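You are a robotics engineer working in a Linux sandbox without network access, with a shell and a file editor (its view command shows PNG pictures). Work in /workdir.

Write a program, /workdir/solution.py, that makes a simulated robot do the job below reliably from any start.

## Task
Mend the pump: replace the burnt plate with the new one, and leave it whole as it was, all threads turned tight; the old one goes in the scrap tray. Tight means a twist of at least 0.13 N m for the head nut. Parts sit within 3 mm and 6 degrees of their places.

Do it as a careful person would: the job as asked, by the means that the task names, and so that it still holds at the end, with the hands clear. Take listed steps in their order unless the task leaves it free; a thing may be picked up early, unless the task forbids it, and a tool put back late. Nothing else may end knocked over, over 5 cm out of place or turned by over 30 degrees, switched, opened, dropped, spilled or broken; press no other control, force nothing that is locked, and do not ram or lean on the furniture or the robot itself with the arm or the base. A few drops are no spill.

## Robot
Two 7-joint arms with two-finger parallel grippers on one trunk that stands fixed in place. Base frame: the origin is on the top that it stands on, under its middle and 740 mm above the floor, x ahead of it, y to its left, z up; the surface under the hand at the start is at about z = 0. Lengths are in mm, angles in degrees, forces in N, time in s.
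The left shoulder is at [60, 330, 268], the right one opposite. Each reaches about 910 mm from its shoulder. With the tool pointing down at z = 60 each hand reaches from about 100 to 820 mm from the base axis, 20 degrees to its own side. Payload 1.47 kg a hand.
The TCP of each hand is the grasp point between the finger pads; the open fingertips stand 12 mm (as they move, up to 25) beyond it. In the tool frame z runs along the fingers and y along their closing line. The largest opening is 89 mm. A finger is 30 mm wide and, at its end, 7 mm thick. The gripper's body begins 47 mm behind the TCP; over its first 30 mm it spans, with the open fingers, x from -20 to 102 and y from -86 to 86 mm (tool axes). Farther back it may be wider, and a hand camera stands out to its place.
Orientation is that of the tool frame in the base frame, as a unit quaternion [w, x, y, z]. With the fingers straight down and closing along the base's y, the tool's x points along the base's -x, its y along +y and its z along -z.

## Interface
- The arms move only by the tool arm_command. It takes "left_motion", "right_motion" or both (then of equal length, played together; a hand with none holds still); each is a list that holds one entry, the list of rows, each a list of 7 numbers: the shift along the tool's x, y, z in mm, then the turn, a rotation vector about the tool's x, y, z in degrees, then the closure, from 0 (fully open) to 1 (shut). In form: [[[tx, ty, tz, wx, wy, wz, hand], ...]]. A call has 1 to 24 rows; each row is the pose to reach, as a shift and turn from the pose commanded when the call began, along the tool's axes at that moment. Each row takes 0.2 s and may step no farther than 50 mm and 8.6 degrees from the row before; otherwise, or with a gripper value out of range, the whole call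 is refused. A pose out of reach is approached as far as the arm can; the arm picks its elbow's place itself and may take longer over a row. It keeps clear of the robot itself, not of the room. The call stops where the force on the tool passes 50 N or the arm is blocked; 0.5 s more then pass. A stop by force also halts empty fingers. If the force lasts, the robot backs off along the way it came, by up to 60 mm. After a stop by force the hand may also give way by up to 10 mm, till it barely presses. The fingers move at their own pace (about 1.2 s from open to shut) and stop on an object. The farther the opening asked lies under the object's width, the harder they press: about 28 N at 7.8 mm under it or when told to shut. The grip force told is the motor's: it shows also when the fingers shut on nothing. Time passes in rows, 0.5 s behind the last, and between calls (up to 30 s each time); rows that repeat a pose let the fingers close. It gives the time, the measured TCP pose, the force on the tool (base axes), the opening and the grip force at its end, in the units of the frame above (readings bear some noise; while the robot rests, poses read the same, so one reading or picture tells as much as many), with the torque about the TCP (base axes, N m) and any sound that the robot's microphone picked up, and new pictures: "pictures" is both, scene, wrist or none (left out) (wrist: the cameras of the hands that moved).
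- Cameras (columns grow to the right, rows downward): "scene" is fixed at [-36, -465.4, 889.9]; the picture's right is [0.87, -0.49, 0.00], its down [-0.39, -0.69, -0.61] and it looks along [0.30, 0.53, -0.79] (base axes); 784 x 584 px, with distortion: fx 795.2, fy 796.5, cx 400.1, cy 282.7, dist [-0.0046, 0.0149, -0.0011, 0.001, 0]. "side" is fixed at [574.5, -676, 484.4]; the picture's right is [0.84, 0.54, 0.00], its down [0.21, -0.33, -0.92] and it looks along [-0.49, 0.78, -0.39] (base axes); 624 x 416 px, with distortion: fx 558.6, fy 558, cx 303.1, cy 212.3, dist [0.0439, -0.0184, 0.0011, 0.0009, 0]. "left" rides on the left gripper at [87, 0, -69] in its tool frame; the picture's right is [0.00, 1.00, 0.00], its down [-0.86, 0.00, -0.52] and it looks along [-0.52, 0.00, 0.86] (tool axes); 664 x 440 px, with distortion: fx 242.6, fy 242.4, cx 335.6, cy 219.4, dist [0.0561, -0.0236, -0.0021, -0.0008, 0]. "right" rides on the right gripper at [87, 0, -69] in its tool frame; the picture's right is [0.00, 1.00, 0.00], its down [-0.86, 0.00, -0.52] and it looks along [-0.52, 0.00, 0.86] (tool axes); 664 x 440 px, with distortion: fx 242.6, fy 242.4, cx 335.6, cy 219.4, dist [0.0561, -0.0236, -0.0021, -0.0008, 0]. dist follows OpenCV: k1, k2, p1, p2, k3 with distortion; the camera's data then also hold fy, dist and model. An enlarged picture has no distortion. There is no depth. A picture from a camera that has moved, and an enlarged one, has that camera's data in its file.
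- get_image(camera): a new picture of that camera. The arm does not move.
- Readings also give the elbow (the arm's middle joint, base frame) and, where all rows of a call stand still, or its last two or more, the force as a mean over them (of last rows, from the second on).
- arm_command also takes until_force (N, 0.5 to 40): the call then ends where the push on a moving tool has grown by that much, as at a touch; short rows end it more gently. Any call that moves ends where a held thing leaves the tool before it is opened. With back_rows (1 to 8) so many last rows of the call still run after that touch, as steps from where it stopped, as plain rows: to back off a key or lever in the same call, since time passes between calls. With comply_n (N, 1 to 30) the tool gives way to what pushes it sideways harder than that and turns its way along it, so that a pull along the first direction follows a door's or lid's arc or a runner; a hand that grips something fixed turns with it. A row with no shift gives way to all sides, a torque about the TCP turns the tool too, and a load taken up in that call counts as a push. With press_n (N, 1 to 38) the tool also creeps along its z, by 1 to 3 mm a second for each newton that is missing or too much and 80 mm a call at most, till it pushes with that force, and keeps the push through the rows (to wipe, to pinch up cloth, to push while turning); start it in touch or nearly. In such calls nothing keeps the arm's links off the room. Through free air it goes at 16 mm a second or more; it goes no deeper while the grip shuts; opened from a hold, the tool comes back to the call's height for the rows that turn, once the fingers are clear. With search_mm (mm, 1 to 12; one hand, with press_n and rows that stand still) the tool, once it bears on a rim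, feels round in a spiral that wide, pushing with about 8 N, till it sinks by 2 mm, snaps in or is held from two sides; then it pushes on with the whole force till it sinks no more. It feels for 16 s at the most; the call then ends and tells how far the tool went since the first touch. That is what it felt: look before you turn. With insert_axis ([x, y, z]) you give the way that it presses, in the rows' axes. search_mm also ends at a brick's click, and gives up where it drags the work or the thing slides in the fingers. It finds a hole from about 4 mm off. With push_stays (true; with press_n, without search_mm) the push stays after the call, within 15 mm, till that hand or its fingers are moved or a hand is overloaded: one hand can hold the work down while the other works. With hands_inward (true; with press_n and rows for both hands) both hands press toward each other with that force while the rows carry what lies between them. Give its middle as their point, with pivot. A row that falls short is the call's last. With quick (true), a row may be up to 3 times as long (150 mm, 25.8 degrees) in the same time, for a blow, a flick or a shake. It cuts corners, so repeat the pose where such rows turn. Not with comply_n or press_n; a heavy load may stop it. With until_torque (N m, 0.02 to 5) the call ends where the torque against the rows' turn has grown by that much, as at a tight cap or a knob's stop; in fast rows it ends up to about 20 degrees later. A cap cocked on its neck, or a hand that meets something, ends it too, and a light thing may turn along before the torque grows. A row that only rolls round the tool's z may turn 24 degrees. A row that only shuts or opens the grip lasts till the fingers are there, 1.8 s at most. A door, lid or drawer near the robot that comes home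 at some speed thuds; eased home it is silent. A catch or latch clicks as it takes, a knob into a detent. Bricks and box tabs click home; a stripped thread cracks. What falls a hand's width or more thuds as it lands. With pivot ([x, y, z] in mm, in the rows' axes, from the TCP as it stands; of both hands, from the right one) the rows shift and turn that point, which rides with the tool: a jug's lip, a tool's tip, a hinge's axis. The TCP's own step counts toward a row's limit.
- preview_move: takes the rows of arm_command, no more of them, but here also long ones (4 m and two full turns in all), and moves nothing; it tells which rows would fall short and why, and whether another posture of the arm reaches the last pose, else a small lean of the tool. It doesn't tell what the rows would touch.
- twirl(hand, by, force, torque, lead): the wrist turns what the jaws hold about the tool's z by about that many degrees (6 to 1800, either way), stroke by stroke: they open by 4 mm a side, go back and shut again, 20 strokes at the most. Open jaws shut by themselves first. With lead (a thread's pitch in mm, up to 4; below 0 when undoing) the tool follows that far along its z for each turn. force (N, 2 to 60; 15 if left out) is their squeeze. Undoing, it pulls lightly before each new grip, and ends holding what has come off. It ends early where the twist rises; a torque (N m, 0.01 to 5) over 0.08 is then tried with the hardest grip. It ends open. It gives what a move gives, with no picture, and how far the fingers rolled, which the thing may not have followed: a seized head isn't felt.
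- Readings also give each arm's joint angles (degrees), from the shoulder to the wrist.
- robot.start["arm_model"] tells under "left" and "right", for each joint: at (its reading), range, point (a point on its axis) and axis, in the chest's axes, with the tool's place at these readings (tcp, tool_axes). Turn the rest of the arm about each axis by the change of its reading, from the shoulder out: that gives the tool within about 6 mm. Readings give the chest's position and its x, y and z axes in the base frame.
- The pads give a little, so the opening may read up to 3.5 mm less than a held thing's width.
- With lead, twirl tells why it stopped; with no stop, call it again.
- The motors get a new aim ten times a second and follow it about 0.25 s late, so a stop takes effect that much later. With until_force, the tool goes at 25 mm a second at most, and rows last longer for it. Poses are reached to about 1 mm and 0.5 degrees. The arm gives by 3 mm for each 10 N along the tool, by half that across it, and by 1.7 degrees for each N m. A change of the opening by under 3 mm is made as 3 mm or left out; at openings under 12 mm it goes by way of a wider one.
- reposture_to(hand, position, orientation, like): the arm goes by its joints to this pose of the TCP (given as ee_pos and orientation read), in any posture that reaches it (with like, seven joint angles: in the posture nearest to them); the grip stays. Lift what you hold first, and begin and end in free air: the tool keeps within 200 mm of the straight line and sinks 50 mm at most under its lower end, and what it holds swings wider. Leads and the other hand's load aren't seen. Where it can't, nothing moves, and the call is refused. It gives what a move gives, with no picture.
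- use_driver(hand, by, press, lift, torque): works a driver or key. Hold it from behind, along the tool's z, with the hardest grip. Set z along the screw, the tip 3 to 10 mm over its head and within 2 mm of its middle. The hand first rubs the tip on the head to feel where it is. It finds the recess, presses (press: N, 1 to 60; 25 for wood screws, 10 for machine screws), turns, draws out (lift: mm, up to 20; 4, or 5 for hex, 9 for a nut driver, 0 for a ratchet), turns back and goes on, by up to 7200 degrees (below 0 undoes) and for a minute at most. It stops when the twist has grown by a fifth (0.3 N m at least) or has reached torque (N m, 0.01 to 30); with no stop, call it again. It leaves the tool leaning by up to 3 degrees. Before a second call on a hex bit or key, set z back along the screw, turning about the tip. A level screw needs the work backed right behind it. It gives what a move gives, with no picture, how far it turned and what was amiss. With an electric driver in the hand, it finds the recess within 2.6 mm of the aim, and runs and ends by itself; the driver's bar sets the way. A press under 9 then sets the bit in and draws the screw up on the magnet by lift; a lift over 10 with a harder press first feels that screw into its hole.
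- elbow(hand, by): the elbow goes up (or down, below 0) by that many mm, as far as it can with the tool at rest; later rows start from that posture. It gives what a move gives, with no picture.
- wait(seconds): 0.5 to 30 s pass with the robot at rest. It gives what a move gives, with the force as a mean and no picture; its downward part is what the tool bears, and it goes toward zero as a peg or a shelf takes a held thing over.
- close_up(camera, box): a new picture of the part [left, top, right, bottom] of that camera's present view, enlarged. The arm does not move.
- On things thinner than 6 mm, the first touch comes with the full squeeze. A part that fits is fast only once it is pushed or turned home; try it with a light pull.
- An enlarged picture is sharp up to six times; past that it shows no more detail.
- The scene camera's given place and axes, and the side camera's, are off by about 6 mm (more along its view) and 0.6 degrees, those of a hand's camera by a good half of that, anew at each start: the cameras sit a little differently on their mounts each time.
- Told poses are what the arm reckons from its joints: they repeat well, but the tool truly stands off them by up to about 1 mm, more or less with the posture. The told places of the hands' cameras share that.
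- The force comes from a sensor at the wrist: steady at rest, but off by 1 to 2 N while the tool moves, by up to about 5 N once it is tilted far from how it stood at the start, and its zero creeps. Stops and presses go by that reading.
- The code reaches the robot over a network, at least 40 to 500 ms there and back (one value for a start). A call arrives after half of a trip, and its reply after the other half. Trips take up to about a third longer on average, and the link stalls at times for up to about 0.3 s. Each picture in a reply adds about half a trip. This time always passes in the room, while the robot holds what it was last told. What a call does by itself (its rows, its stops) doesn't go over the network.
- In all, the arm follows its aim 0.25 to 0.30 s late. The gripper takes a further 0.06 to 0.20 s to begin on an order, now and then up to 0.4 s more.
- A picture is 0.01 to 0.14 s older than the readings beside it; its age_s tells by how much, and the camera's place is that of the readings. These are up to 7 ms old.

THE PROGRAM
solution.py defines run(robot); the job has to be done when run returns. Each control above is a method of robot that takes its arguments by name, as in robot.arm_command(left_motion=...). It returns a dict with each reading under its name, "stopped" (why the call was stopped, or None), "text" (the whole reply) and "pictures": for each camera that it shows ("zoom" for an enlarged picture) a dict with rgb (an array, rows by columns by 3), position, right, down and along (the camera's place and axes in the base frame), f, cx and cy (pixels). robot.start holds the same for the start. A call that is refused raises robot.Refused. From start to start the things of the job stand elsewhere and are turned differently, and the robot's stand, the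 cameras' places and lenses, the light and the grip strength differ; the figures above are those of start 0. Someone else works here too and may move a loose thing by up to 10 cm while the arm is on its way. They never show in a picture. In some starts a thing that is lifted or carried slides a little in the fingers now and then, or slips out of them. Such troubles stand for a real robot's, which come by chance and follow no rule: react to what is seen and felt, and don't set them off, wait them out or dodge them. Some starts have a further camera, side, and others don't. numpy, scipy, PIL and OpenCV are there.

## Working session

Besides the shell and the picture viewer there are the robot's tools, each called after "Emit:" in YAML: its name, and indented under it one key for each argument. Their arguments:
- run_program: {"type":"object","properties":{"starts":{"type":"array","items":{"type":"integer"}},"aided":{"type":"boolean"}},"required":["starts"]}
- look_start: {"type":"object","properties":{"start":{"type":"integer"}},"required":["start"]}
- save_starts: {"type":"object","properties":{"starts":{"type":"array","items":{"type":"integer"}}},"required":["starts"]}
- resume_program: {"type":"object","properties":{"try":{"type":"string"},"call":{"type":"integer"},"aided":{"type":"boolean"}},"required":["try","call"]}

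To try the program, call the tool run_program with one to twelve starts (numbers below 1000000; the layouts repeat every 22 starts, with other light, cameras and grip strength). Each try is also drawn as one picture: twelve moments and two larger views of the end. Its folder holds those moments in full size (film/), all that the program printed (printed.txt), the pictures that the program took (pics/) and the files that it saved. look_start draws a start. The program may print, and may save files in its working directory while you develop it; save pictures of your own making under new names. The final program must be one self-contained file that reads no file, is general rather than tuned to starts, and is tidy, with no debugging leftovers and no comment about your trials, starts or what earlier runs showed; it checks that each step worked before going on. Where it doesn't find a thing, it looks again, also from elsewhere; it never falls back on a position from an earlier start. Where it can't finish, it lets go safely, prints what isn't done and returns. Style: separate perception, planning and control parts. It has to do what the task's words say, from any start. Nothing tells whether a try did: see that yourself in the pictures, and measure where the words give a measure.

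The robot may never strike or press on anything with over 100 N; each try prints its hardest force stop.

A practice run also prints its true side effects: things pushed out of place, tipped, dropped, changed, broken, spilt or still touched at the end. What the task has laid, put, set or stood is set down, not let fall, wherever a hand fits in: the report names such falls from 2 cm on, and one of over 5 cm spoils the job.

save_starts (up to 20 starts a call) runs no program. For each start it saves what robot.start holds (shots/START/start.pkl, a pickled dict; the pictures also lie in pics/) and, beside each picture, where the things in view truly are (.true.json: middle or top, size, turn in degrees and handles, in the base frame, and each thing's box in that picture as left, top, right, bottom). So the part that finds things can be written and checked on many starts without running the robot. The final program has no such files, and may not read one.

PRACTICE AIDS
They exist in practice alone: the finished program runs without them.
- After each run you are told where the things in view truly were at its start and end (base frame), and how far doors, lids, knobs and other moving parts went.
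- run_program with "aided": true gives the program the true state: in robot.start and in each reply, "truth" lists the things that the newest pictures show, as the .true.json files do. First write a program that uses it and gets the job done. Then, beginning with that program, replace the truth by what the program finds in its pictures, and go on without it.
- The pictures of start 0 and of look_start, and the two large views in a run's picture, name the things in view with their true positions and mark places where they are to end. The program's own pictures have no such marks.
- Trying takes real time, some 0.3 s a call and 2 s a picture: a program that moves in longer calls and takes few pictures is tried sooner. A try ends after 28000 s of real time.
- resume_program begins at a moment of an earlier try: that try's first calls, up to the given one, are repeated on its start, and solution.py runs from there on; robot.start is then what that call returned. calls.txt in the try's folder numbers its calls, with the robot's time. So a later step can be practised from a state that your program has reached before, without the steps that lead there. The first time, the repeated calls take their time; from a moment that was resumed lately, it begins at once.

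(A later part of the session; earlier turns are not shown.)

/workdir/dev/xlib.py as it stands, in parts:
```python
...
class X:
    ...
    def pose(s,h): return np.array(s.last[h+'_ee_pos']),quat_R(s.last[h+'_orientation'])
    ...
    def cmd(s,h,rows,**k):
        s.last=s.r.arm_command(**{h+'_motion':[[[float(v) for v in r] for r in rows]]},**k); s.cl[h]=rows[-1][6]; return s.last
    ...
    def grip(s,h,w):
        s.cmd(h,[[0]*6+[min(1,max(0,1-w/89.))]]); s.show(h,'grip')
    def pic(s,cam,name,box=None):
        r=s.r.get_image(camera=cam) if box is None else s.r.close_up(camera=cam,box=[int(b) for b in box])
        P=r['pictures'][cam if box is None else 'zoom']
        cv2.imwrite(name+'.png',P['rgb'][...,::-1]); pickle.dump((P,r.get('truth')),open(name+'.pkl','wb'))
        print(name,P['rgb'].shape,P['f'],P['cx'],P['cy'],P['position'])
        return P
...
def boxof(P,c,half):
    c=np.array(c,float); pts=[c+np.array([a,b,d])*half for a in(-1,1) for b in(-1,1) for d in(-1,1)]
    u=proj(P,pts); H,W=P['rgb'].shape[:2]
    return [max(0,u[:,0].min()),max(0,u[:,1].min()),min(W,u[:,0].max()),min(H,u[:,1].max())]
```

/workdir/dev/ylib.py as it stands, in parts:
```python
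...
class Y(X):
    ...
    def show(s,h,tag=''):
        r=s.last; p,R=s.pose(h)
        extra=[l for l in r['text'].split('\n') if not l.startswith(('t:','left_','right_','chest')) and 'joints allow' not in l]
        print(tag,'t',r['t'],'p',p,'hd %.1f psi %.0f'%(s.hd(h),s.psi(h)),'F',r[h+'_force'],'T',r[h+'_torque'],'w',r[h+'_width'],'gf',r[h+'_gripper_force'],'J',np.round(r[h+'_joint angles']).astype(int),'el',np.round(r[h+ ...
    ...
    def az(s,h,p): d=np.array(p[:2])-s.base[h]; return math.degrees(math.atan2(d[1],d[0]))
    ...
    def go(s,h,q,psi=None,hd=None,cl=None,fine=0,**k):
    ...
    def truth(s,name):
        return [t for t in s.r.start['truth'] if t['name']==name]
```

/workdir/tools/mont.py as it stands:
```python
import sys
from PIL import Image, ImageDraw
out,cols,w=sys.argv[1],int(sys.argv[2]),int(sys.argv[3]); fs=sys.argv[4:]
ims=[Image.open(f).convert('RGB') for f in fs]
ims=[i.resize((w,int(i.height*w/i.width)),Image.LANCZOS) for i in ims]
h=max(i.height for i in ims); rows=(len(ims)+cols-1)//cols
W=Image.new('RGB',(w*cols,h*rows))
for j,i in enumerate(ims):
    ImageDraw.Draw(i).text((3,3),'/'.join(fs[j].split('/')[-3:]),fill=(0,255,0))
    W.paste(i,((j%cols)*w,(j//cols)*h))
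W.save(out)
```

View /workdir/view/b.png

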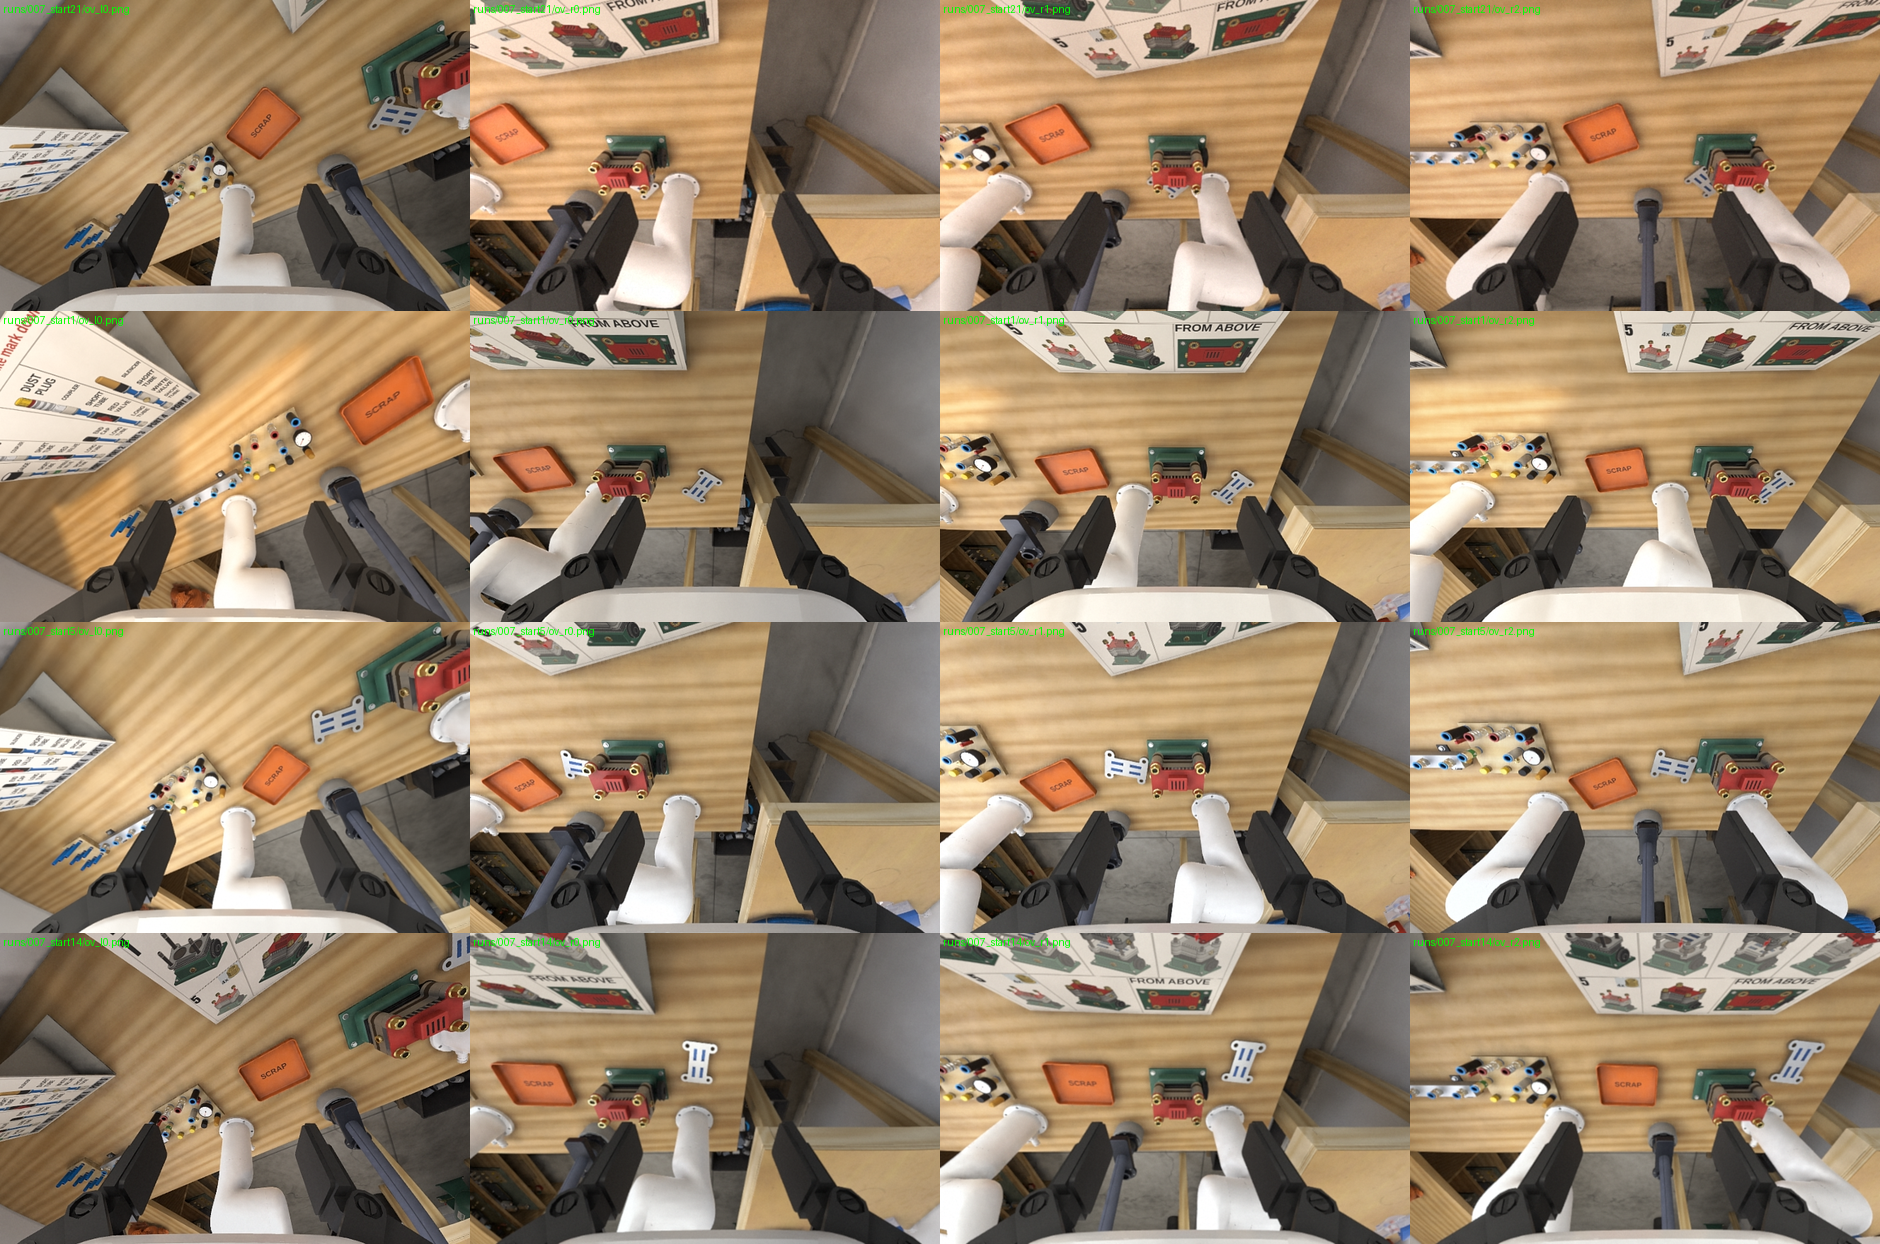

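View /workdir/view/a.png

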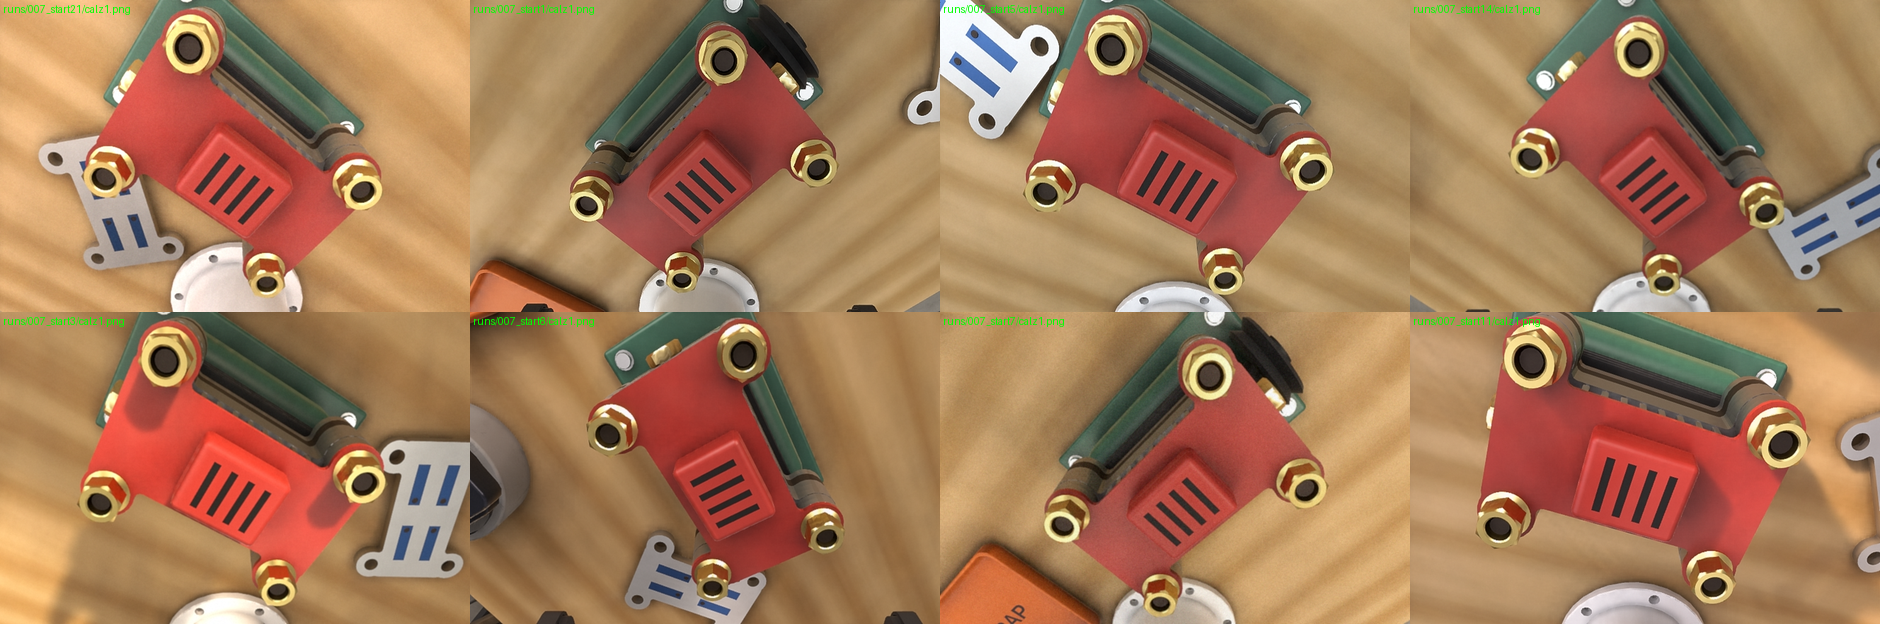

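```bash
cd /workdir; cat > dev/e6.py <<'E'
import sys
def cw(w): return 1-w/89.
def tr(x,name,cam='scene'):
    return [(t['centre'],t['yaw'],t['tilt']) for t in x.r.get_image(camera=cam)['truth'] if t['name']==name]
def look(x,h,name,c,half):
    P=x.pic(h,name); x.pic(h,name+'z',boxof(P,c,np.array(half))); pickle.dump(x.pose(h),open(name+'.pose','wb'))
def undo(x,h,n,span):
    x.go(h,[n[0],n[1],200],-span/2,cl=cw(30)); x.go(h,[n[0],n[1],154.5],until_force=6,) 
    z=154.5
    for k in range(20):
        F0=np.array(x.last[h+'_force'])
        m=math.ceil(span/24)
        lead=1.5*span/360
        rows=[[0,0,0,0,0,0,cw(8)],[0,0,-lead,0,0,0,cw(8)]]+[[0,0,-lead,0,0,-span*i/m,cw(8)] for i in range(1,m+1)]+[[0,0,-lead-1.5,0,0,-span,cw(8)]]*3
        x.cmd(h,rows); x.show(h,'undo%d'%k); z+=lead
        if x.last[h+'_force'][2]-F0[2]>-1.5:
            x.cmd(h,[[0,0,-i,0,0,0,cw(8)] for i in (1,2,3,4)],until_force=4); x.show(h,'  pull')
            if not x.last['stopped']: break
        p,R=x.pose(h); d=R.T@(np.array([n[0],n[1],z])-p); d[2]=1.5
        rows=[[0,0,1.5,0,0,0,cw(8)],[0,0,1.5,0,0,0,cw(27)]]+[[0,0,1.5,0,0,span*i/m,cw(27)] for i in range(1,m+1)]
        x.cmd(h,rows); x.show(h,'  back')
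        p,R=x.pose(h)
        if np.abs(p-[n[0],n[1],z]).max()>0.8: x.go(h,[n[0],n[1],z])
    p,R=x.pose(h); x.go(h,p+[0,0,12],until_force=6)
def run(robot):
    sys.stdout=open('log.txt','w',buffering=1)
    x=Y(robot); h='right'
    pump=np.array(x.truth('red air shroud')[0]['centre']); px,py=pump[:2]
    x.go('left',[330,130,400],0); x.go('left',[300,480,400],0)
    p=x.pose(h)[0]; x.go(h,[p[0],p[1],390],0); x.go(h,[px+30,py,250],0)
    nuts=[np.array([px+a,py+b]) for a in(33,-33) for b in(-47,47)]
    for i,n in enumerate(nuts):
        undo(x,h,n,240 if np.linalg.norm(n-x.base[h])>135 else 120)
        p,R=x.pose(h); look(x,h,'held%d'%i,p-[0,0,25],[20,20,22])
        x.go(h,[n[0],n[1],200],0)
        s=np.array([px+115,py-60+42*i]); x.go(h,[s[0],s[1],200],hd=0); x.go(h,[s[0],s[1],36]); x.go(h,[s[0],s[1],20],until_force=3)
        x.grip(h,30); x.go(h,[s[0],s[1],80]); look(x,h,'nut%d'%i,[s[0],s[1],8],[30,30,8]); print(tr(x,'head nut',h)); x.go(h,[s[0],s[1],200])
    hd=90 if x.az(h,pump)>0 else -90
    u=np.array([0,np.sign(hd),0])
    tray=x.truth('scrap')[0]
    for name,zt,zp,w,s in (('red air shroud',153,122,55,[px+110,py-165]),('finned cylinder head',119,90,76,[px+115,py+165]),('burnt plate',103.5,80,76,None)):
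        k=name[:3]
        x.go(h,np.array([px,py,235])-15*u,hd=hd,cl=0); look(x,h,k+'_on',[px,py,zp+10],[50,62,15])
        x.go(h,[px,py,200],hd=hd,cl=cw(w)); x.go(h,[px,py,zt+25]); x.go(h,[px,py,zt],until_force=6); x.grip(h,0)
        look(x,h,k+'_grip',[px,py+20*u[1],zp+10],[50,45,15])
        x.go(h,[px,py,zt+20],until_force=15)
        x.go(h,[px,py,zt+150-zp],until_force=15); x.last=robot.wait(seconds=0.5); x.show(h,'weigh')
        look(x,h,k+'_held',[px,py+10*u[1],150],[50,55,20]); print(tr(x,name,h))
        x.go(h,[px,py,220])
        if s is None: break
        x.go(h,[s[0],s[1],220],hd=hd); x.go(h,[s[0],s[1],zt-zp+8]); x.go(h,[s[0],s[1],zt-zp-5],until_force=4); x.grip(h,w)
        x.go(h,np.array([s[0],s[1],130])-15*u,cl=0); look(x,h,k+'_table',[s[0],s[1],15],[50,65,15]); print(tr(x,name,h))
        x.go(h,[s[0],s[1],235])
    s=tray['top']; x.go(h,[max(s[0],170),(s[1]+py)/2,240]); x.go(h,[s[0],s[1],240],hd=tray['yaw']+180)
    look(x,h,'tray_held',[s[0],s[1],10],[90,90,10])
    x.go(h,[s[0],s[1],36]); x.go(h,[s[0],s[1],15],until_force=4); x.grip(h,70); x.go(h,[s[0],s[1],200]); look(x,h,'tray_done',[s[0],s[1],10],[90,90,10])
    x.go(h,[max(s[0],170),(s[1]+py)/2,240],0)
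    x.go(h,np.array([px,py,235])-15*u,hd=hd,cl=0); look(x,h,'bare',[px,py,110],[50,62,30])
    x.go(h,[330,py,380],hd=0); x.pic(h,'ov')
E
cat dev/xlib.py dev/ylib.py dev/e6.py > solution.py
```

```text
(no output)
```

Emit:
run_program:
  starts: [18,21,1,6]
  aided: true

```text
start 18: the program ran to its end; ended at 451 s after 232 calls; force stops 0; side effects: none; picture: runs/008_start18/film.png
truly, at the start (base frame, mm): new plate middle [113.0, -213.0, 5.0], turned -176.0 degrees; finned cylinder head middle [200.0, -70.0, 106.0], turned -90.0 degrees; red air shroud middle [200.0, -70.0, 133.0], turned -90.0 degrees; head nut middle [167.0, -23.0, 133.0], turned -90.0 degrees; head nut middle [233.0, -23.0, 133.0], turned -90.0 degrees; head nut middle [167.0, -117.0, 133.0], turned -90.0 degrees; head nut middle [233.0, -117.0, 133.0], turned -90.0 degrees; burnt plate middle [200.0, -70.0, 85.0], turned -90.0 degrees; scrap top [258.0, 245.0, 4.0], turned -116.0 degrees; pump leaflet middle [571.0, -38.0, 133.0], turned -89.0 degrees; scrap tray middle [258.0, 245.0, 11.0], turned -116.0 degrees
truly, at the end (base frame, mm): new plate middle [113.0, -213.0, 5.0], turned -176.0 degrees; finned cylinder head middle [316.0, 95.0, 27.0], turned -90.0 degrees; red air shroud middle [310.0, -236.0, 11.0], turned -90.0 degrees; head nut middle [315.0, -5.0, 8.0], turned 90.0 degrees; head nut middle [315.0, -88.0, 8.0], turned 90.0 degrees; head nut middle [314.0, -47.0, 8.0], turned 90.0 degrees; head nut middle [313.0, -130.0, 8.0], turned -30.0 degrees; burnt plate middle [259.0, 246.0, 9.0], turned -116.0 degrees; scrap top [258.0, 246.0, 4.0], turned -116.0 degrees; push-in coupler middle [272.0, 493.0, 40.0], turned -90.0 degrees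; red-handled valve middle [266.0, 439.0, 38.0], turned -90.0 degrees; push-in coupler middle [272.0, 547.0, 40.0], turned -90.0 degrees; push-in gauge middle [217.0, 439.0, 32.0], turned -90.0 degrees; white flow valve middle [211.0, 493.0, 35.0], turned -90.0 degrees; pump leaflet middle [571.0, -38.0, 133.0], turned -89.0 degrees; red-handled valve middle [266.0, 601.0, 38.0], turned -90.0 degrees

start 21: the program ran to its end; ended at 654 s after 291 calls; force stops 11, the hardest at 68 N; side effects: none; picture: runs/008_start21/film.png
truly, at the start (base frame, mm): new plate middle [79.0, -189.0, 5.0], turned 48.0 degrees; finned cylinder head middle [200.0, -220.0, 106.0], turned -90.0 degrees; red air shroud middle [200.0, -220.0, 133.0], turned -90.0 degrees; head nut middle [167.0, -173.0, 133.0], turned -90.0 degrees; head nut middle [233.0, -173.0, 133.0], turned -90.0 degrees; head nut middle [167.0, -267.0, 133.0], turned -90.0 degrees; head nut middle [233.0, -267.0, 133.0], turned -90.0 degrees; burnt plate middle [200.0, -220.0, 85.0], turned -90.0 degrees; scrap top [251.0, 125.0, 4.0], turned -70.0 degrees; pump leaflet middle [528.0, -222.0, 133.0], turned -81.0 degrees
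truly, at the end (base frame, mm): new plate middle [79.0, -189.0, 5.0], turned 48.0 degrees; finned cylinder head middle [200.0, -219.0, 106.0], turned -90.0 degrees; red air shroud middle [200.0, -219.0, 133.0], turned -90.0 degrees; head nut middle [316.0, -154.0, 8.0], turned -30.0 degrees; head nut middle [315.0, -237.0, 8.0], turned -30.0 degrees; head nut middle [167.0, -267.0, 136.0], turned 74.0 degrees; head nut middle [314.0, -281.0, 8.0], turned 150.0 degrees; burnt plate middle [200.0, -220.0, 85.0], turned -90.0 degrees; scrap top [251.0, 125.0, 4.0], turned -70.0 degrees; pump leaflet middle [528.0, -222.0, 133.0], turned -81.0 degrees; red-handled valve middle [265.0, 451.0, 38.0], turned -90.0 degrees; push-in coupler middle [272.0, 397.0, 40.0], turned -90.0 degrees; green-banded check valve middle [217.0, 451.0, 35.0], turned -90.0 degrees; push-in coupler middle [272.0, 343.0, 40.0], turned -90.0 degrees; white flow valve middle [211.0, 343.0, 35.0], turned -90.0 degrees; yellow dust plug middle [162.0, 451.0, 20.0], turned -90.0 degrees

start 1: the program ran to its end; ended at 394 s after 220 calls; force stops 6, the hardest at 71 N; side effects: none; picture: runs/008_start1/film.png
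truly, at the start (base frame, mm): new plate middle [104.0, -653.0, 5.0], turned -36.0 degrees; finned cylinder head middle [200.0, -470.0, 106.0], turned -90.0 degrees; red air shroud middle [200.0, -470.0, 133.0], turned -90.0 degrees; head nut middle [167.0, -423.0, 133.0], turned -90.0 degrees; head nut middle [233.0, -423.0, 133.0], turned -90.0 degrees; head nut middle [167.0, -517.0, 133.0], turned -90.0 degrees; head nut middle [233.0, -517.0, 133.0], turned -90.0 degrees; burnt plate middle [200.0, -470.0, 85.0], turned -90.0 degrees; scrap top [170.0, -162.0, 4.0], turned -80.0 degrees; red-handled valve middle [265.0, 39.0, 38.0], turned -90.0 degrees; push-in gauge middle [217.0, 39.0, 32.0], turned -90.0 degrees; push-in coupler middle [272.0, 93.0, 40.0], turned -90.0 degrees; white flow valve middle [211.0, 93.0, 35.0], turned -90.0 degrees; bronze silencer middle [162.0, 39.0, 36.0], turned -90.0 degrees; push-in coupler middle [272.0, 147.0, 40.0], turned -90.0 degrees; black end cap middle [162.0, 93.0, 23.0], turned -90.0 degrees
truly, at the end (base frame, mm): new plate middle [104.0, -653.0, 5.0], turned -36.0 degrees; finned cylinder head middle [200.0, -469.0, 106.0], turned -90.0 degrees; red air shroud middle [200.0, -469.0, 133.0], turned -90.0 degrees; head nut middle [167.0, -423.0, 133.0], turned -87.0 degrees; head nut middle [315.0, -488.0, 8.0], turned 30.0 degrees; head nut middle [316.0, -447.0, 8.0], turned -150.0 degrees; head nut middle [315.0, -530.0, 8.0], turned -150.0 degrees; burnt plate middle [200.0, -469.0, 85.0], turned -89.0 degrees; scrap top [170.0, -162.0, 4.0], turned -80.0 degrees; pump leaflet middle [533.0, -414.0, 133.0], turned -89.0 degrees; air header leaflet middle [534.0, 410.0, 133.0], turned -90.0 degrees

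start 6: the program ran to its end; ended at 468 s after 228 calls; force stops 0; side effects: cp burnt was dropped, not set down; picture: runs/008_start6/film.png
truly, at the start (base frame, mm): new plate middle [101.0, -196.0, 5.0], turned 127.0 degrees; finned cylinder head middle [200.0, -70.0, 106.0], turned -90.0 degrees; red air shroud middle [200.0, -70.0, 133.0], turned -90.0 degrees; head nut middle [167.0, -23.0, 133.0], turned -90.0 degrees; head nut middle [233.0, -23.0, 133.0], turned -90.0 degrees; head nut middle [167.0, -117.0, 133.0], turned -90.0 degrees; head nut middle [233.0, -117.0, 133.0], turned -90.0 degrees; burnt plate middle [200.0, -70.0, 85.0], turned -90.0 degrees; scrap top [83.0, 155.0, 4.0], turned -101.0 degrees; pump leaflet middle [573.0, -24.0, 133.0], turned -91.0 degrees
truly, at the end (base frame, mm): new plate middle [101.0, -196.0, 5.0], turned 127.0 degrees; finned cylinder head middle [314.0, 96.0, 16.0], turned -90.0 degrees; red air shroud middle [309.0, -235.0, 11.0], turned -90.0 degrees; head nut middle [315.0, -4.0, 8.0], turned 90.0 degrees; head nut middle [315.0, -88.0, 8.0], turned 90.0 degrees; head nut middle [316.0, -47.0, 8.0], turned 90.0 degrees; head nut middle [315.0, -130.0, 8.0], turned -30.0 degrees; burnt plate middle [115.0, 113.0, 27.0], turned -89.0 degrees; scrap top [83.0, 155.0, 4.0], turned -101.0 degrees; push-in coupler middle [272.0, 493.0, 40.0], turned -90.0 degrees; red-handled valve middle [266.0, 439.0, 38.0], turned -90.0 degrees; push-in coupler middle [272.0, 547.0, 40.0], turned -90.0 degrees; push-in gauge middle [217.0, 439.0, 32.0], turned -90.0 degrees; white flow valve middle [211.0, 493.0, 35.0], turned -90.0 degrees; pump leaflet middle [573.0, -24.0, 133.0], turned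 -91.0 degrees; red-handled valve middle [266.0, 601.0, 38.0], turned -90.0 degrees
```

```bash
cd /workdir; sed -n 5,34p runs/008_start18/log.txt | sed 's/ el \[.*\] *$//' | cut -c1-230
```

```text
go t 19.2 p [ 232.9 -116.7  200.5] hd -69.4 psi -120 F [-0.2, 0.0, 0.0] T [0.0, -0.03, 0.0] w 30.0 gf 0.0 J [ 28 -42  21 155  15  66 106]
go t 21.7 p [ 233.2 -117.5  154.4] hd -69.2 psi -120 F [-0.3, 0.0, -0.1] T [-0.01, -0.04, 0.0] w 30.0 gf 0.0 J [ 29 -38  22 160  16  56 107]
undo0 t 25.9 p [ 232.3 -117.1  155.7] hd 171.1 psi 120 F [-2.0, 3.2, -1.8] T [0.12, 0.0, 0.0] w 16.7 gf 22.1 J [  77  -39  -26  160  -19   57 -104]
  back t 29.1 p [ 232.8 -117.4  154.9] hd -69.6 psi -121 F [-0.2, 0.1, -0.1] T [-0.01, -0.02, 0.0] w 27.4 gf 0.1 J [ 28 -38  23 160  16  56 107]
undo1 t 33.3 p [ 232.5 -116.9  155.7] hd 170.7 psi 120 F [0.6, 1.4, -3.9] T [0.0, -0.03, 0.03] w 16.7 gf 20.3 J [  78  -39  -27  160  -20   57 -104]
  back t 36.5 p [ 233.  -117.7  155.9] hd -69.9 psi -121 F [-0.2, 0.0, -0.2] T [0.0, -0.02, 0.0] w 26.2 gf 0.1 J [ 28 -38  22 160  16  57 107]
undo2 t 40.7 p [ 232.7 -117.3  157.1] hd 170.5 psi 120 F [0.9, 0.9, -3.7] T [0.03, 0.0, 0.02] w 16.7 gf 20.1 J [  78  -39  -26  160  -19   58 -104]
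  back t 44.1 p [ 233.1 -117.6  157.4] hd -69.9 psi -121 F [-0.2, 0.1, -0.1] T [-0.01, -0.03, 0.0] w 26.2 gf 0.1 J [ 28 -38  22 160  16  57 107]
undo3 t 48.1 p [ 232.5 -117.1  158.2] hd 170.5 psi 119 F [0.5, 0.3, -2.9] T [0.02, 0.01, 0.03] w 16.7 gf 20.5 J [  77  -39  -26  160  -19   58 -104]
  back t 51.5 p [ 233.4 -117.2  158.3] hd -69.5 psi -120 F [0.1, 0.1, 0.1] T [-0.01, 0.02, 0.01] w 26.2 gf 0.0 J [ 28 -38  22 160  16  57 107]
undo4 t 55.5 p [ 232.5 -117.1  159.2] hd 170.7 psi 120 F [1.0, 1.4, -5.6] T [0.07, -0.03, 0.02] w 16.7 gf 20.5 J [  78  -40  -27  160  -20   58 -103]
  back t 58.9 p [ 233.2 -117.2  159. ] hd -69.6 psi -120 F [-0.2, 0.1, 0.1] T [-0.02, -0.02, 0.0] w 26.2 gf 0.1 J [ 28 -38  23 160  17  58 107]
undo5 t 63.1 p [ 232.6 -117.1  159.8] hd 170.6 psi 120 F [0.7, 1.5, -2.8] T [0.02, -0.04, 0.03] w 16.7 gf 20.0 J [  78  -39  -27  160  -19   58 -104]
  back t 66.5 p [ 233.2 -117.3  160.5] hd -69.8 psi -121 F [-0.2, 0.0, 0.2] T [0.01, -0.03, 0.0] w 26.2 gf 0.1 J [ 28 -38  22 159  16  58 108]
undo6 t 70.8 p [ 232.6 -117.   161.2] hd 170.5 psi 120 F [-0.6, 0.0, -2.1] T [0.02, -0.07, 0.02] w 16.7 gf 20.4 J [  78  -40  -27  159  -20   59 -103]
  back t 74.0 p [ 233.3 -117.7  161.7] hd -69.8 psi -121 F [-0.2, -0.1, 0.2] T [0.02, -0.02, 0.0] w 26.2 gf 0.1 J [ 29 -38  22 160  16  58 107]
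undo7 t 78.2 p [ 232.5 -117.1  162.5] hd 170.8 psi 120 F [-2.4, 3.0, -1.6] T [0.0, -0.03, -0.01] w 16.7 gf 20.3 J [  78  -40  -26  159  -19   59 -104]
  back t 81.7 p [ 233.  -117.5  162.7] hd -69.5 psi -120 F [-0.3, 0.2, -0.1] T [-0.03, -0.05, 0.0] w 26.2 gf 0.1 J [ 28 -38  22 160  16  58 107]
undo8 t 85.7 p [ 232.6 -117.3  163.5] hd 170.6 psi 120 F [0.1, 0.6, -2.9] T [-0.02, -0.01, 0.02] w 17.1 gf 20.4 J [  78  -40  -27  159  -20   59 -103]
  back t 88.9 p [ 233.1 -117.7  163.5] hd -69.5 psi -120 F [-0.2, 0.2, 0.0] T [-0.03, -0.02, 0.0] w 26.2 gf 0.1 J [ 28 -39  23 159  16  58 106]
undo9 t 93.1 p [ 233.2 -117.3  165.8] hd 170.2 psi 119 F [-0.1, 0.0, -0.4] T [0.0, -0.01, 0.0] w 17.1 gf 20.1 J [  78  -40  -27  159  -20   60 -103]
  pull t 94.5 p [ 233.1 -117.3  169.9] hd 170.2 psi 119 F [-0.1, 0.1, -0.3] T [-0.02, 0.0, 0.0] w 17.1 gf 20.2 J [  78  -41  -26  158  -19   60 -103]
go t 95.6 p [ 233.2 -117.5  182.2] hd 170.8 psi 120 F [-0.1, 0.2, -0.2] T [-0.02, -0.01, 0.0] w 17.1 gf 20.2 J [  78  -41  -26  156  -19   63 -103]
held0 (440, 664, 3) 242.6 335.6 219.4 [ 147.  -102.4  251.8]
held0z (441, 664, 3) 854.2 349.7 33.1 [ 147.  -102.4  251.7]
go t 99.7 p [ 233.  -116.8  199.4] hd 50.7 psi -0 F [-0.2, 0.1, -0.3] T [-0.02, -0.03, 0.0] w 17.1 gf 20.5 J [ 52 -39  -1 155  -1  63   1]
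go t 101.7 p [ 315.4 -129.7  200.1] hd -0.1 psi -38 F [-0.1, 0.1, -0.1] T [-0.02, -0.02, 0.0] w 17.1 gf 19.9 J [ 36 -27   2 148   1  59  37]
go t 103.1 p [ 313.2 -130.1   36. ] hd 0.0 psi -38 F [-0.3, 0.1, -0.5] T [-0.02, -0.04, 0.0] w 17.1 gf 19.8 J [ 35  -3   4 159   1  25  37]
go t 104.3 p [ 313.8 -130.    29.2] hd 0.0 psi -38 F [-0.2, 0.3, 0.4] T [-0.01, 0.0, 0.01] w 16.7 gf 20.2 J [ 34  -2   4 159   1  23  37]
grip t 105.5 p [ 313.8 -130.    29.2] hd 0.0 psi -38 F [-0.1, 0.3, -0.1] T [-0.04, -0.02, 0.0] w 30.4 gf 0.1 J [ 34  -2   4 159   1  23  37]
```

```bash
cd /workdir; f(){ sed 's/ el \[[^]]*\]//; s/ T \[[^]]*\]//; s/stopped in row/ROW/; s/the force on the tool changed by as much as was asked.*/force/' | cut -c1-250; }
echo == 1; grep -n "undo\|pull" runs/008_start1/log.txt | awk -F'undo0' '{print}' | sed -n '21,27p' | f
echo == 21; grep "undo\|back\|pull" runs/008_start21/log.txt | awk '/^undo0/{c++} c==3' | head -7 | f
echo == 18; grep -A14 "^fin_grip " runs/008_start18/log.txt | grep -v "^fin_" | f
echo == 6;  grep -A16 "^bur_grip " runs/008_start6/log.txt | grep -v "^bur_\|^tray" | f; grep -h "^grip\|^weigh" runs/008_start6/log.txt | tail -9 | cut -c1-140
```

```text
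== 1
62:undo6 t 163.7 p [ 233.1 -422.9  161.3] hd 91.9 psi 120 F [1.5, -0.4, -4.7] w 16.7 gf 15.5 J [ -15  -61  -13  171  -12   70 -109] 
64:undo7 t 171.1 p [ 233.1 -423.   162.9] hd 91.9 psi 120 F [1.2, 0.0, -2.5] w 16.7 gf 19.9 J [ -15  -61  -13  171  -12   70 -109] 
66:undo8 t 178.3 p [ 233.  -422.9  163.4] hd 92.4 psi 121 F [5.0, 1.8, -1.7] w 16.7 gf 15.8 J [ -14  -61  -14  170  -13   70 -109] 
69:undo9 t 186.7 p [ 232.7 -422.7  166.3] hd 91.9 psi 120 F [0.0, -0.1, -0.2] w 16.7 gf 20.1 J [ -14  -61  -14  170  -13   71 -109] 
70:  pull t 188.1 p [ 232.9 -422.8  170.1] hd 91.9 psi 120 F [0.0, 0.0, -0.4] w 16.7 gf 19.5 J [ -14  -62  -14  170  -13   72 -109] 
86:undo0 t 215.5 p [ 167.3 -516.7  156. ] hd 60.0 psi 120 F [0.3, -0.7, -1.4] w 17.3 gf 15.6 J [ -38  -56  -22  169  -20   67 -103] 
88:undo1 t 223.2 p [ 167.  -517.4  156.3] hd 60.3 psi 121 F [1.1, -1.0, -4.6] w 16.7 gf 19.7 J [ -38  -56  -23  168  -20   67 -103] 
== 21
undo0 t 241.4 p [ 166.9 -266.9  155.8] hd 15.5 psi -15 F [0.1, 1.0, 0.6] w 19.6 gf 27.5 J [ 24 -90   6 179   6  91   9] ["right hand out of reach, approached as far as the arm can: row 4 (row 4: the arm would meet the robot's body; short by 0.0 mm an
  pull t 243.3 p [ 166.9 -266.9  155.8] hd 15.5 psi -15 F [-0.1, 0.4, 0.3] w 19.6 gf 27.4 J [ 24 -90   6 179   6  91   9] ["ROW 3 (right hand): force
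  back t 245.6 p [ 166.6 -267.4  154.1] hd -33.5 psi -64 F [0.5, -0.4, 0.2] w 26.3 gf 0.0 J [ 12 -92  16 179  16  94  46] ["right hand out of reach, approached as far as the arm can: row 5 (row 5: the arm would meet the robot's body; short by 0.0 mm 
undo1 t 249.6 p [ 167.7 -267.   155.5] hd 15.1 psi -15 F [-0.6, 0.7, 0.9] w 17.1 gf 25.1 J [ 24 -90   5 179   6  91   9] ["right hand out of reach, approached as far as the arm can: row 5 (row 5: the arm would meet the robot's body; short by 0.0 mm a
  pull t 251.3 p [ 167.7 -267.   155.5] hd 14.9 psi -15 F [-1.0, -0.3, 0.5] w 17.1 gf 25.1 J [ 24 -90   5 179   6  91   9] ["ROW 3 (right hand): force
  back t 253.8 p [ 166.9 -266.9  153.7] hd -17.4 psi -48 F [0.1, 0.2, 0.3] w 27.2 gf 0.0 J [ 17 -91  12 179  12  92  35] ["right hand out of reach, approached as far as the arm can: row 5 (row 5: the arm would meet the robot's body; short by 0.0 mm a
undo2 t 257.4 p [ 166.6 -267.   155.8] hd 15.3 psi -15 F [-0.4, -0.4, 1.9] w 19.6 gf 27.6 J [ 24 -90   6 179   6  91   9] ["right hand out of reach, approached as far as the arm can: row 4 (row 4: the arm would meet the robot's body; short by 0.0 mm 
== 18
go t 404.4 p [199.5 -70.4 138.4] hd 90.0 psi 28 F [-0.1, 0.6, -3.9] w 52.1 gf 26.5 J [ 54 -28   8 159   5  49 -32] 
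go t 406.7 p [199.7 -69.5 179.1] hd 90.0 psi 28 F [0.0, 0.2, -3.6] w 52.1 gf 27.0 J [ 54 -32   7 154   5  58 -32] 
weigh t 407.7 p [199.7 -69.4 179. ] hd 90.0 psi 28 F [-0.1, 0.3, -3.7] w 52.1 gf 26.8 J [ 54 -32   7 154   5  58 -32] 
[([200.0, -70.0, 165.0], -90.0, 0)]
go t 408.9 p [199.7 -70.4 219.8] hd 89.5 psi 28 F [-0.2, 0.7, -3.9] w 52.1 gf 26.9 J [ 54 -36   7 150   4  65 -32] 
go t 410.6 p [315.   95.8 219.1] hd 90.0 psi 31 F [-0.7, 0.2, -3.8] w 52.1 gf 26.6 J [ 51   6   9 112  -1  63 -30] 
go t 412.2 p [315.7  96.7  41.9] hd 90.2 psi 31 F [0.1, -2.8, 4.8] w 52.1 gf 26.9 J [ 52  22   6 123  -3  35 -30] 
go t 413.2 p [314.8  96.7  41.7] hd 90.3 psi 31 F [0.3, 1.0, -2.0] w 52.1 gf 27.3 J [ 52  22   6 123  -3  35 -29] ["ROW 1 (right hand): force
grip t 414.4 p [314.5  96.2  42.1] hd 90.3 psi 31 F [-0.1, 0.3, 0.3] w 75.6 gf 0.1 J [ 53  22   6 123  -4  35 -29] 
go t 415.6 p [315.4  80.1 130.4] hd 89.1 psi 31 F [0.2, 0.5, 0.3] w 88.9 gf 0.1 J [ 51  10   7 122  -1  48 -30] 
== 6
go t 446.9 p [199.5 -70.7 122.4] hd 89.9 psi 28 F [1.7, 0.5, -4.6] w 52.1 gf 27.5 J [ 27 -31  37 159  24  49 -47] 
go t 449.7 p [200.3 -68.9 174.8] hd 89.8 psi 28 F [0.2, 0.1, -4.4] w 52.1 gf 27.4 J [ 26 -37  33 154  23  61 -48] 
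weigh t 450.9 p [200.2 -69.  174.4] hd 89.8 psi 28 F [0.3, -0.2, -4.6] w 52.1 gf 27.7 J [ 26 -37  33 154  23  61 -48] 
[([200.0, -69.0, 156.0], -90.0, 0)]
go t 452.9 p [200.3 -70.3 220.3] hd 89.8 psi 28 F [0.9, 0.4, -4.4] w 52.1 gf 28.0 J [ 26 -41  30 148  20  70 -47] 
go t 454.2 p [170.   43.1 240.3] hd 101.8 psi 28 F [0.4, 0.3, -4.6] w 52.1 gf 27.8 J [ 25 -23  44 131  17  67 -43] 
go t 455.5 p [115.6 112.9 239.5] hd 87.6 psi 5 F [0.1, 0.3, -4.3] w 52.1 gf 27.6 J [ 20 -10  60 120  10  65 -12] ['right hand out of reach, approached as far as the arm can: row 3 (row 3: the arm would meet the other arm; short by 18.0 mm and 3.0 deg
go t 457.1 p [115.3 112.6 239.7] hd 87.7 psi 5 F [0.3, 0.3, -4.5] w 52.1 gf 27.7 J [ 20 -10  60 120  10  65 -12] ['right hand out of reach, approached as far as the arm can: row 1 (row 1: the arm would meet the other arm; short by 35.0 mm and 1.0 deg
go t 458.0 p [115.4 112.5 237.7] hd 87.7 psi 5 F [0.1, 0.2, -4.9] w 52.1 gf 27.0 J [ 20 -10  60 120   9  65 -12] ['right hand out of reach, approached as far as the arm can: row 1 (row 1: the arm would meet the other arm; short by 37.0 mm and 1.0 deg
grip t 459.3 p [115.5 112.9 238.4] hd 87.7 psi 5 F [0.3, -0.1, 0.8] w 69.7 gf 0.0 J [ 20 -10  60 120   9  65 -12] ['heard: thud']
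go t 460.2 p [115.4 112.9 238.5] hd 87.7 psi 5 F [0.3, 0.2, 1.0] w 69.7 gf 0.0 J [ 20 -10  60 120   9  65 -12] ['right hand out of reach, approached as far as the arm can: row 1 (row 1: the arm would meet the other arm; short by 33.0 mm and 2.0 degre
grip t 393.4 p [199.7 -69.8 152.4] hd 90.2 psi 28 F [0.2, -0.1, 0.9] T [-0.08, -0.06, 0.01] w 33.9 gf 27.4 J [ 29 -35  32 157  22  55 -47] e
weigh t 397.7 p [199.8 -69.7 180.7] hd 90.2 psi 28 F [0.0, 0.6, 0.4] T [-0.1, -0.01, 0.01] w 33.9 gf 28.1 J [ 28 -38  32 153  21  62 -47] el
grip t 406.1 p [ 310.2 -234.4   30.5] hd 89.7 psi 69 F [-0.2, 0.0, 1.3] T [-0.02, -0.04, 0.01] w 55.2 gf 0.2 J [ 15 -12   7 170   5  22 -72]
grip t 418.3 p [199.9 -70.3 119.1] hd 90.3 psi 29 F [-0.7, -1.4, 3.8] T [-0.23, -0.09, -0.06] w 52.1 gf 27.9 J [ 27 -30  37 160  24  48 -47]
weigh t 423.9 p [200.3 -69.2 178.7] hd 90.6 psi 29 F [0.4, 0.5, -3.0] T [-0.08, 0.05, 0.01] w 52.1 gf 27.2 J [ 28 -37  32 154  22  61 -47] e
grip t 432.3 p [315.4  95.1  30.4] hd 90.2 psi 31 F [0.1, 0.4, 1.2] T [-0.08, -0.01, 0.01] w 75.6 gf 0.1 J [ 27  28  32 122 -24  37 -14] el 
grip t 444.8 p [200.2 -70.2 103.3] hd 89.9 psi 28 F [0.2, -0.9, 2.3] T [0.15, 0.33, 0.09] w 52.1 gf 28.2 J [ 26 -28  39 161  25  44 -46] el 
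weigh t 450.9 p [200.2 -69.  174.4] hd 89.8 psi 28 F [0.3, -0.2, -4.6] T [0.01, 0.03, 0.0] w 52.1 gf 27.7 J [ 26 -37  33 154  23  61 -48] el
grip t 459.3 p [115.5 112.9 238.4] hd 87.7 psi 5 F [0.3, -0.1, 0.8] T [0.0, 0.03, 0.01] w 69.7 gf 0.0 J [ 20 -10  60 120   9  65 -12] el [  
```

```bash
cd /workdir; python3 tools/mont.py view/b.png 4 470 runs/008_start18/{held0z,nut3z,red_onz,red_heldz,red_tablez,fin_onz,fin_heldz,fin_tablez,bur_onz,bur_heldz,barez,tray_donez}.png runs/008_start6/{fin_heldz,fin_tablez,bur_held,tray_held}.png
```

```text
(no output)
```

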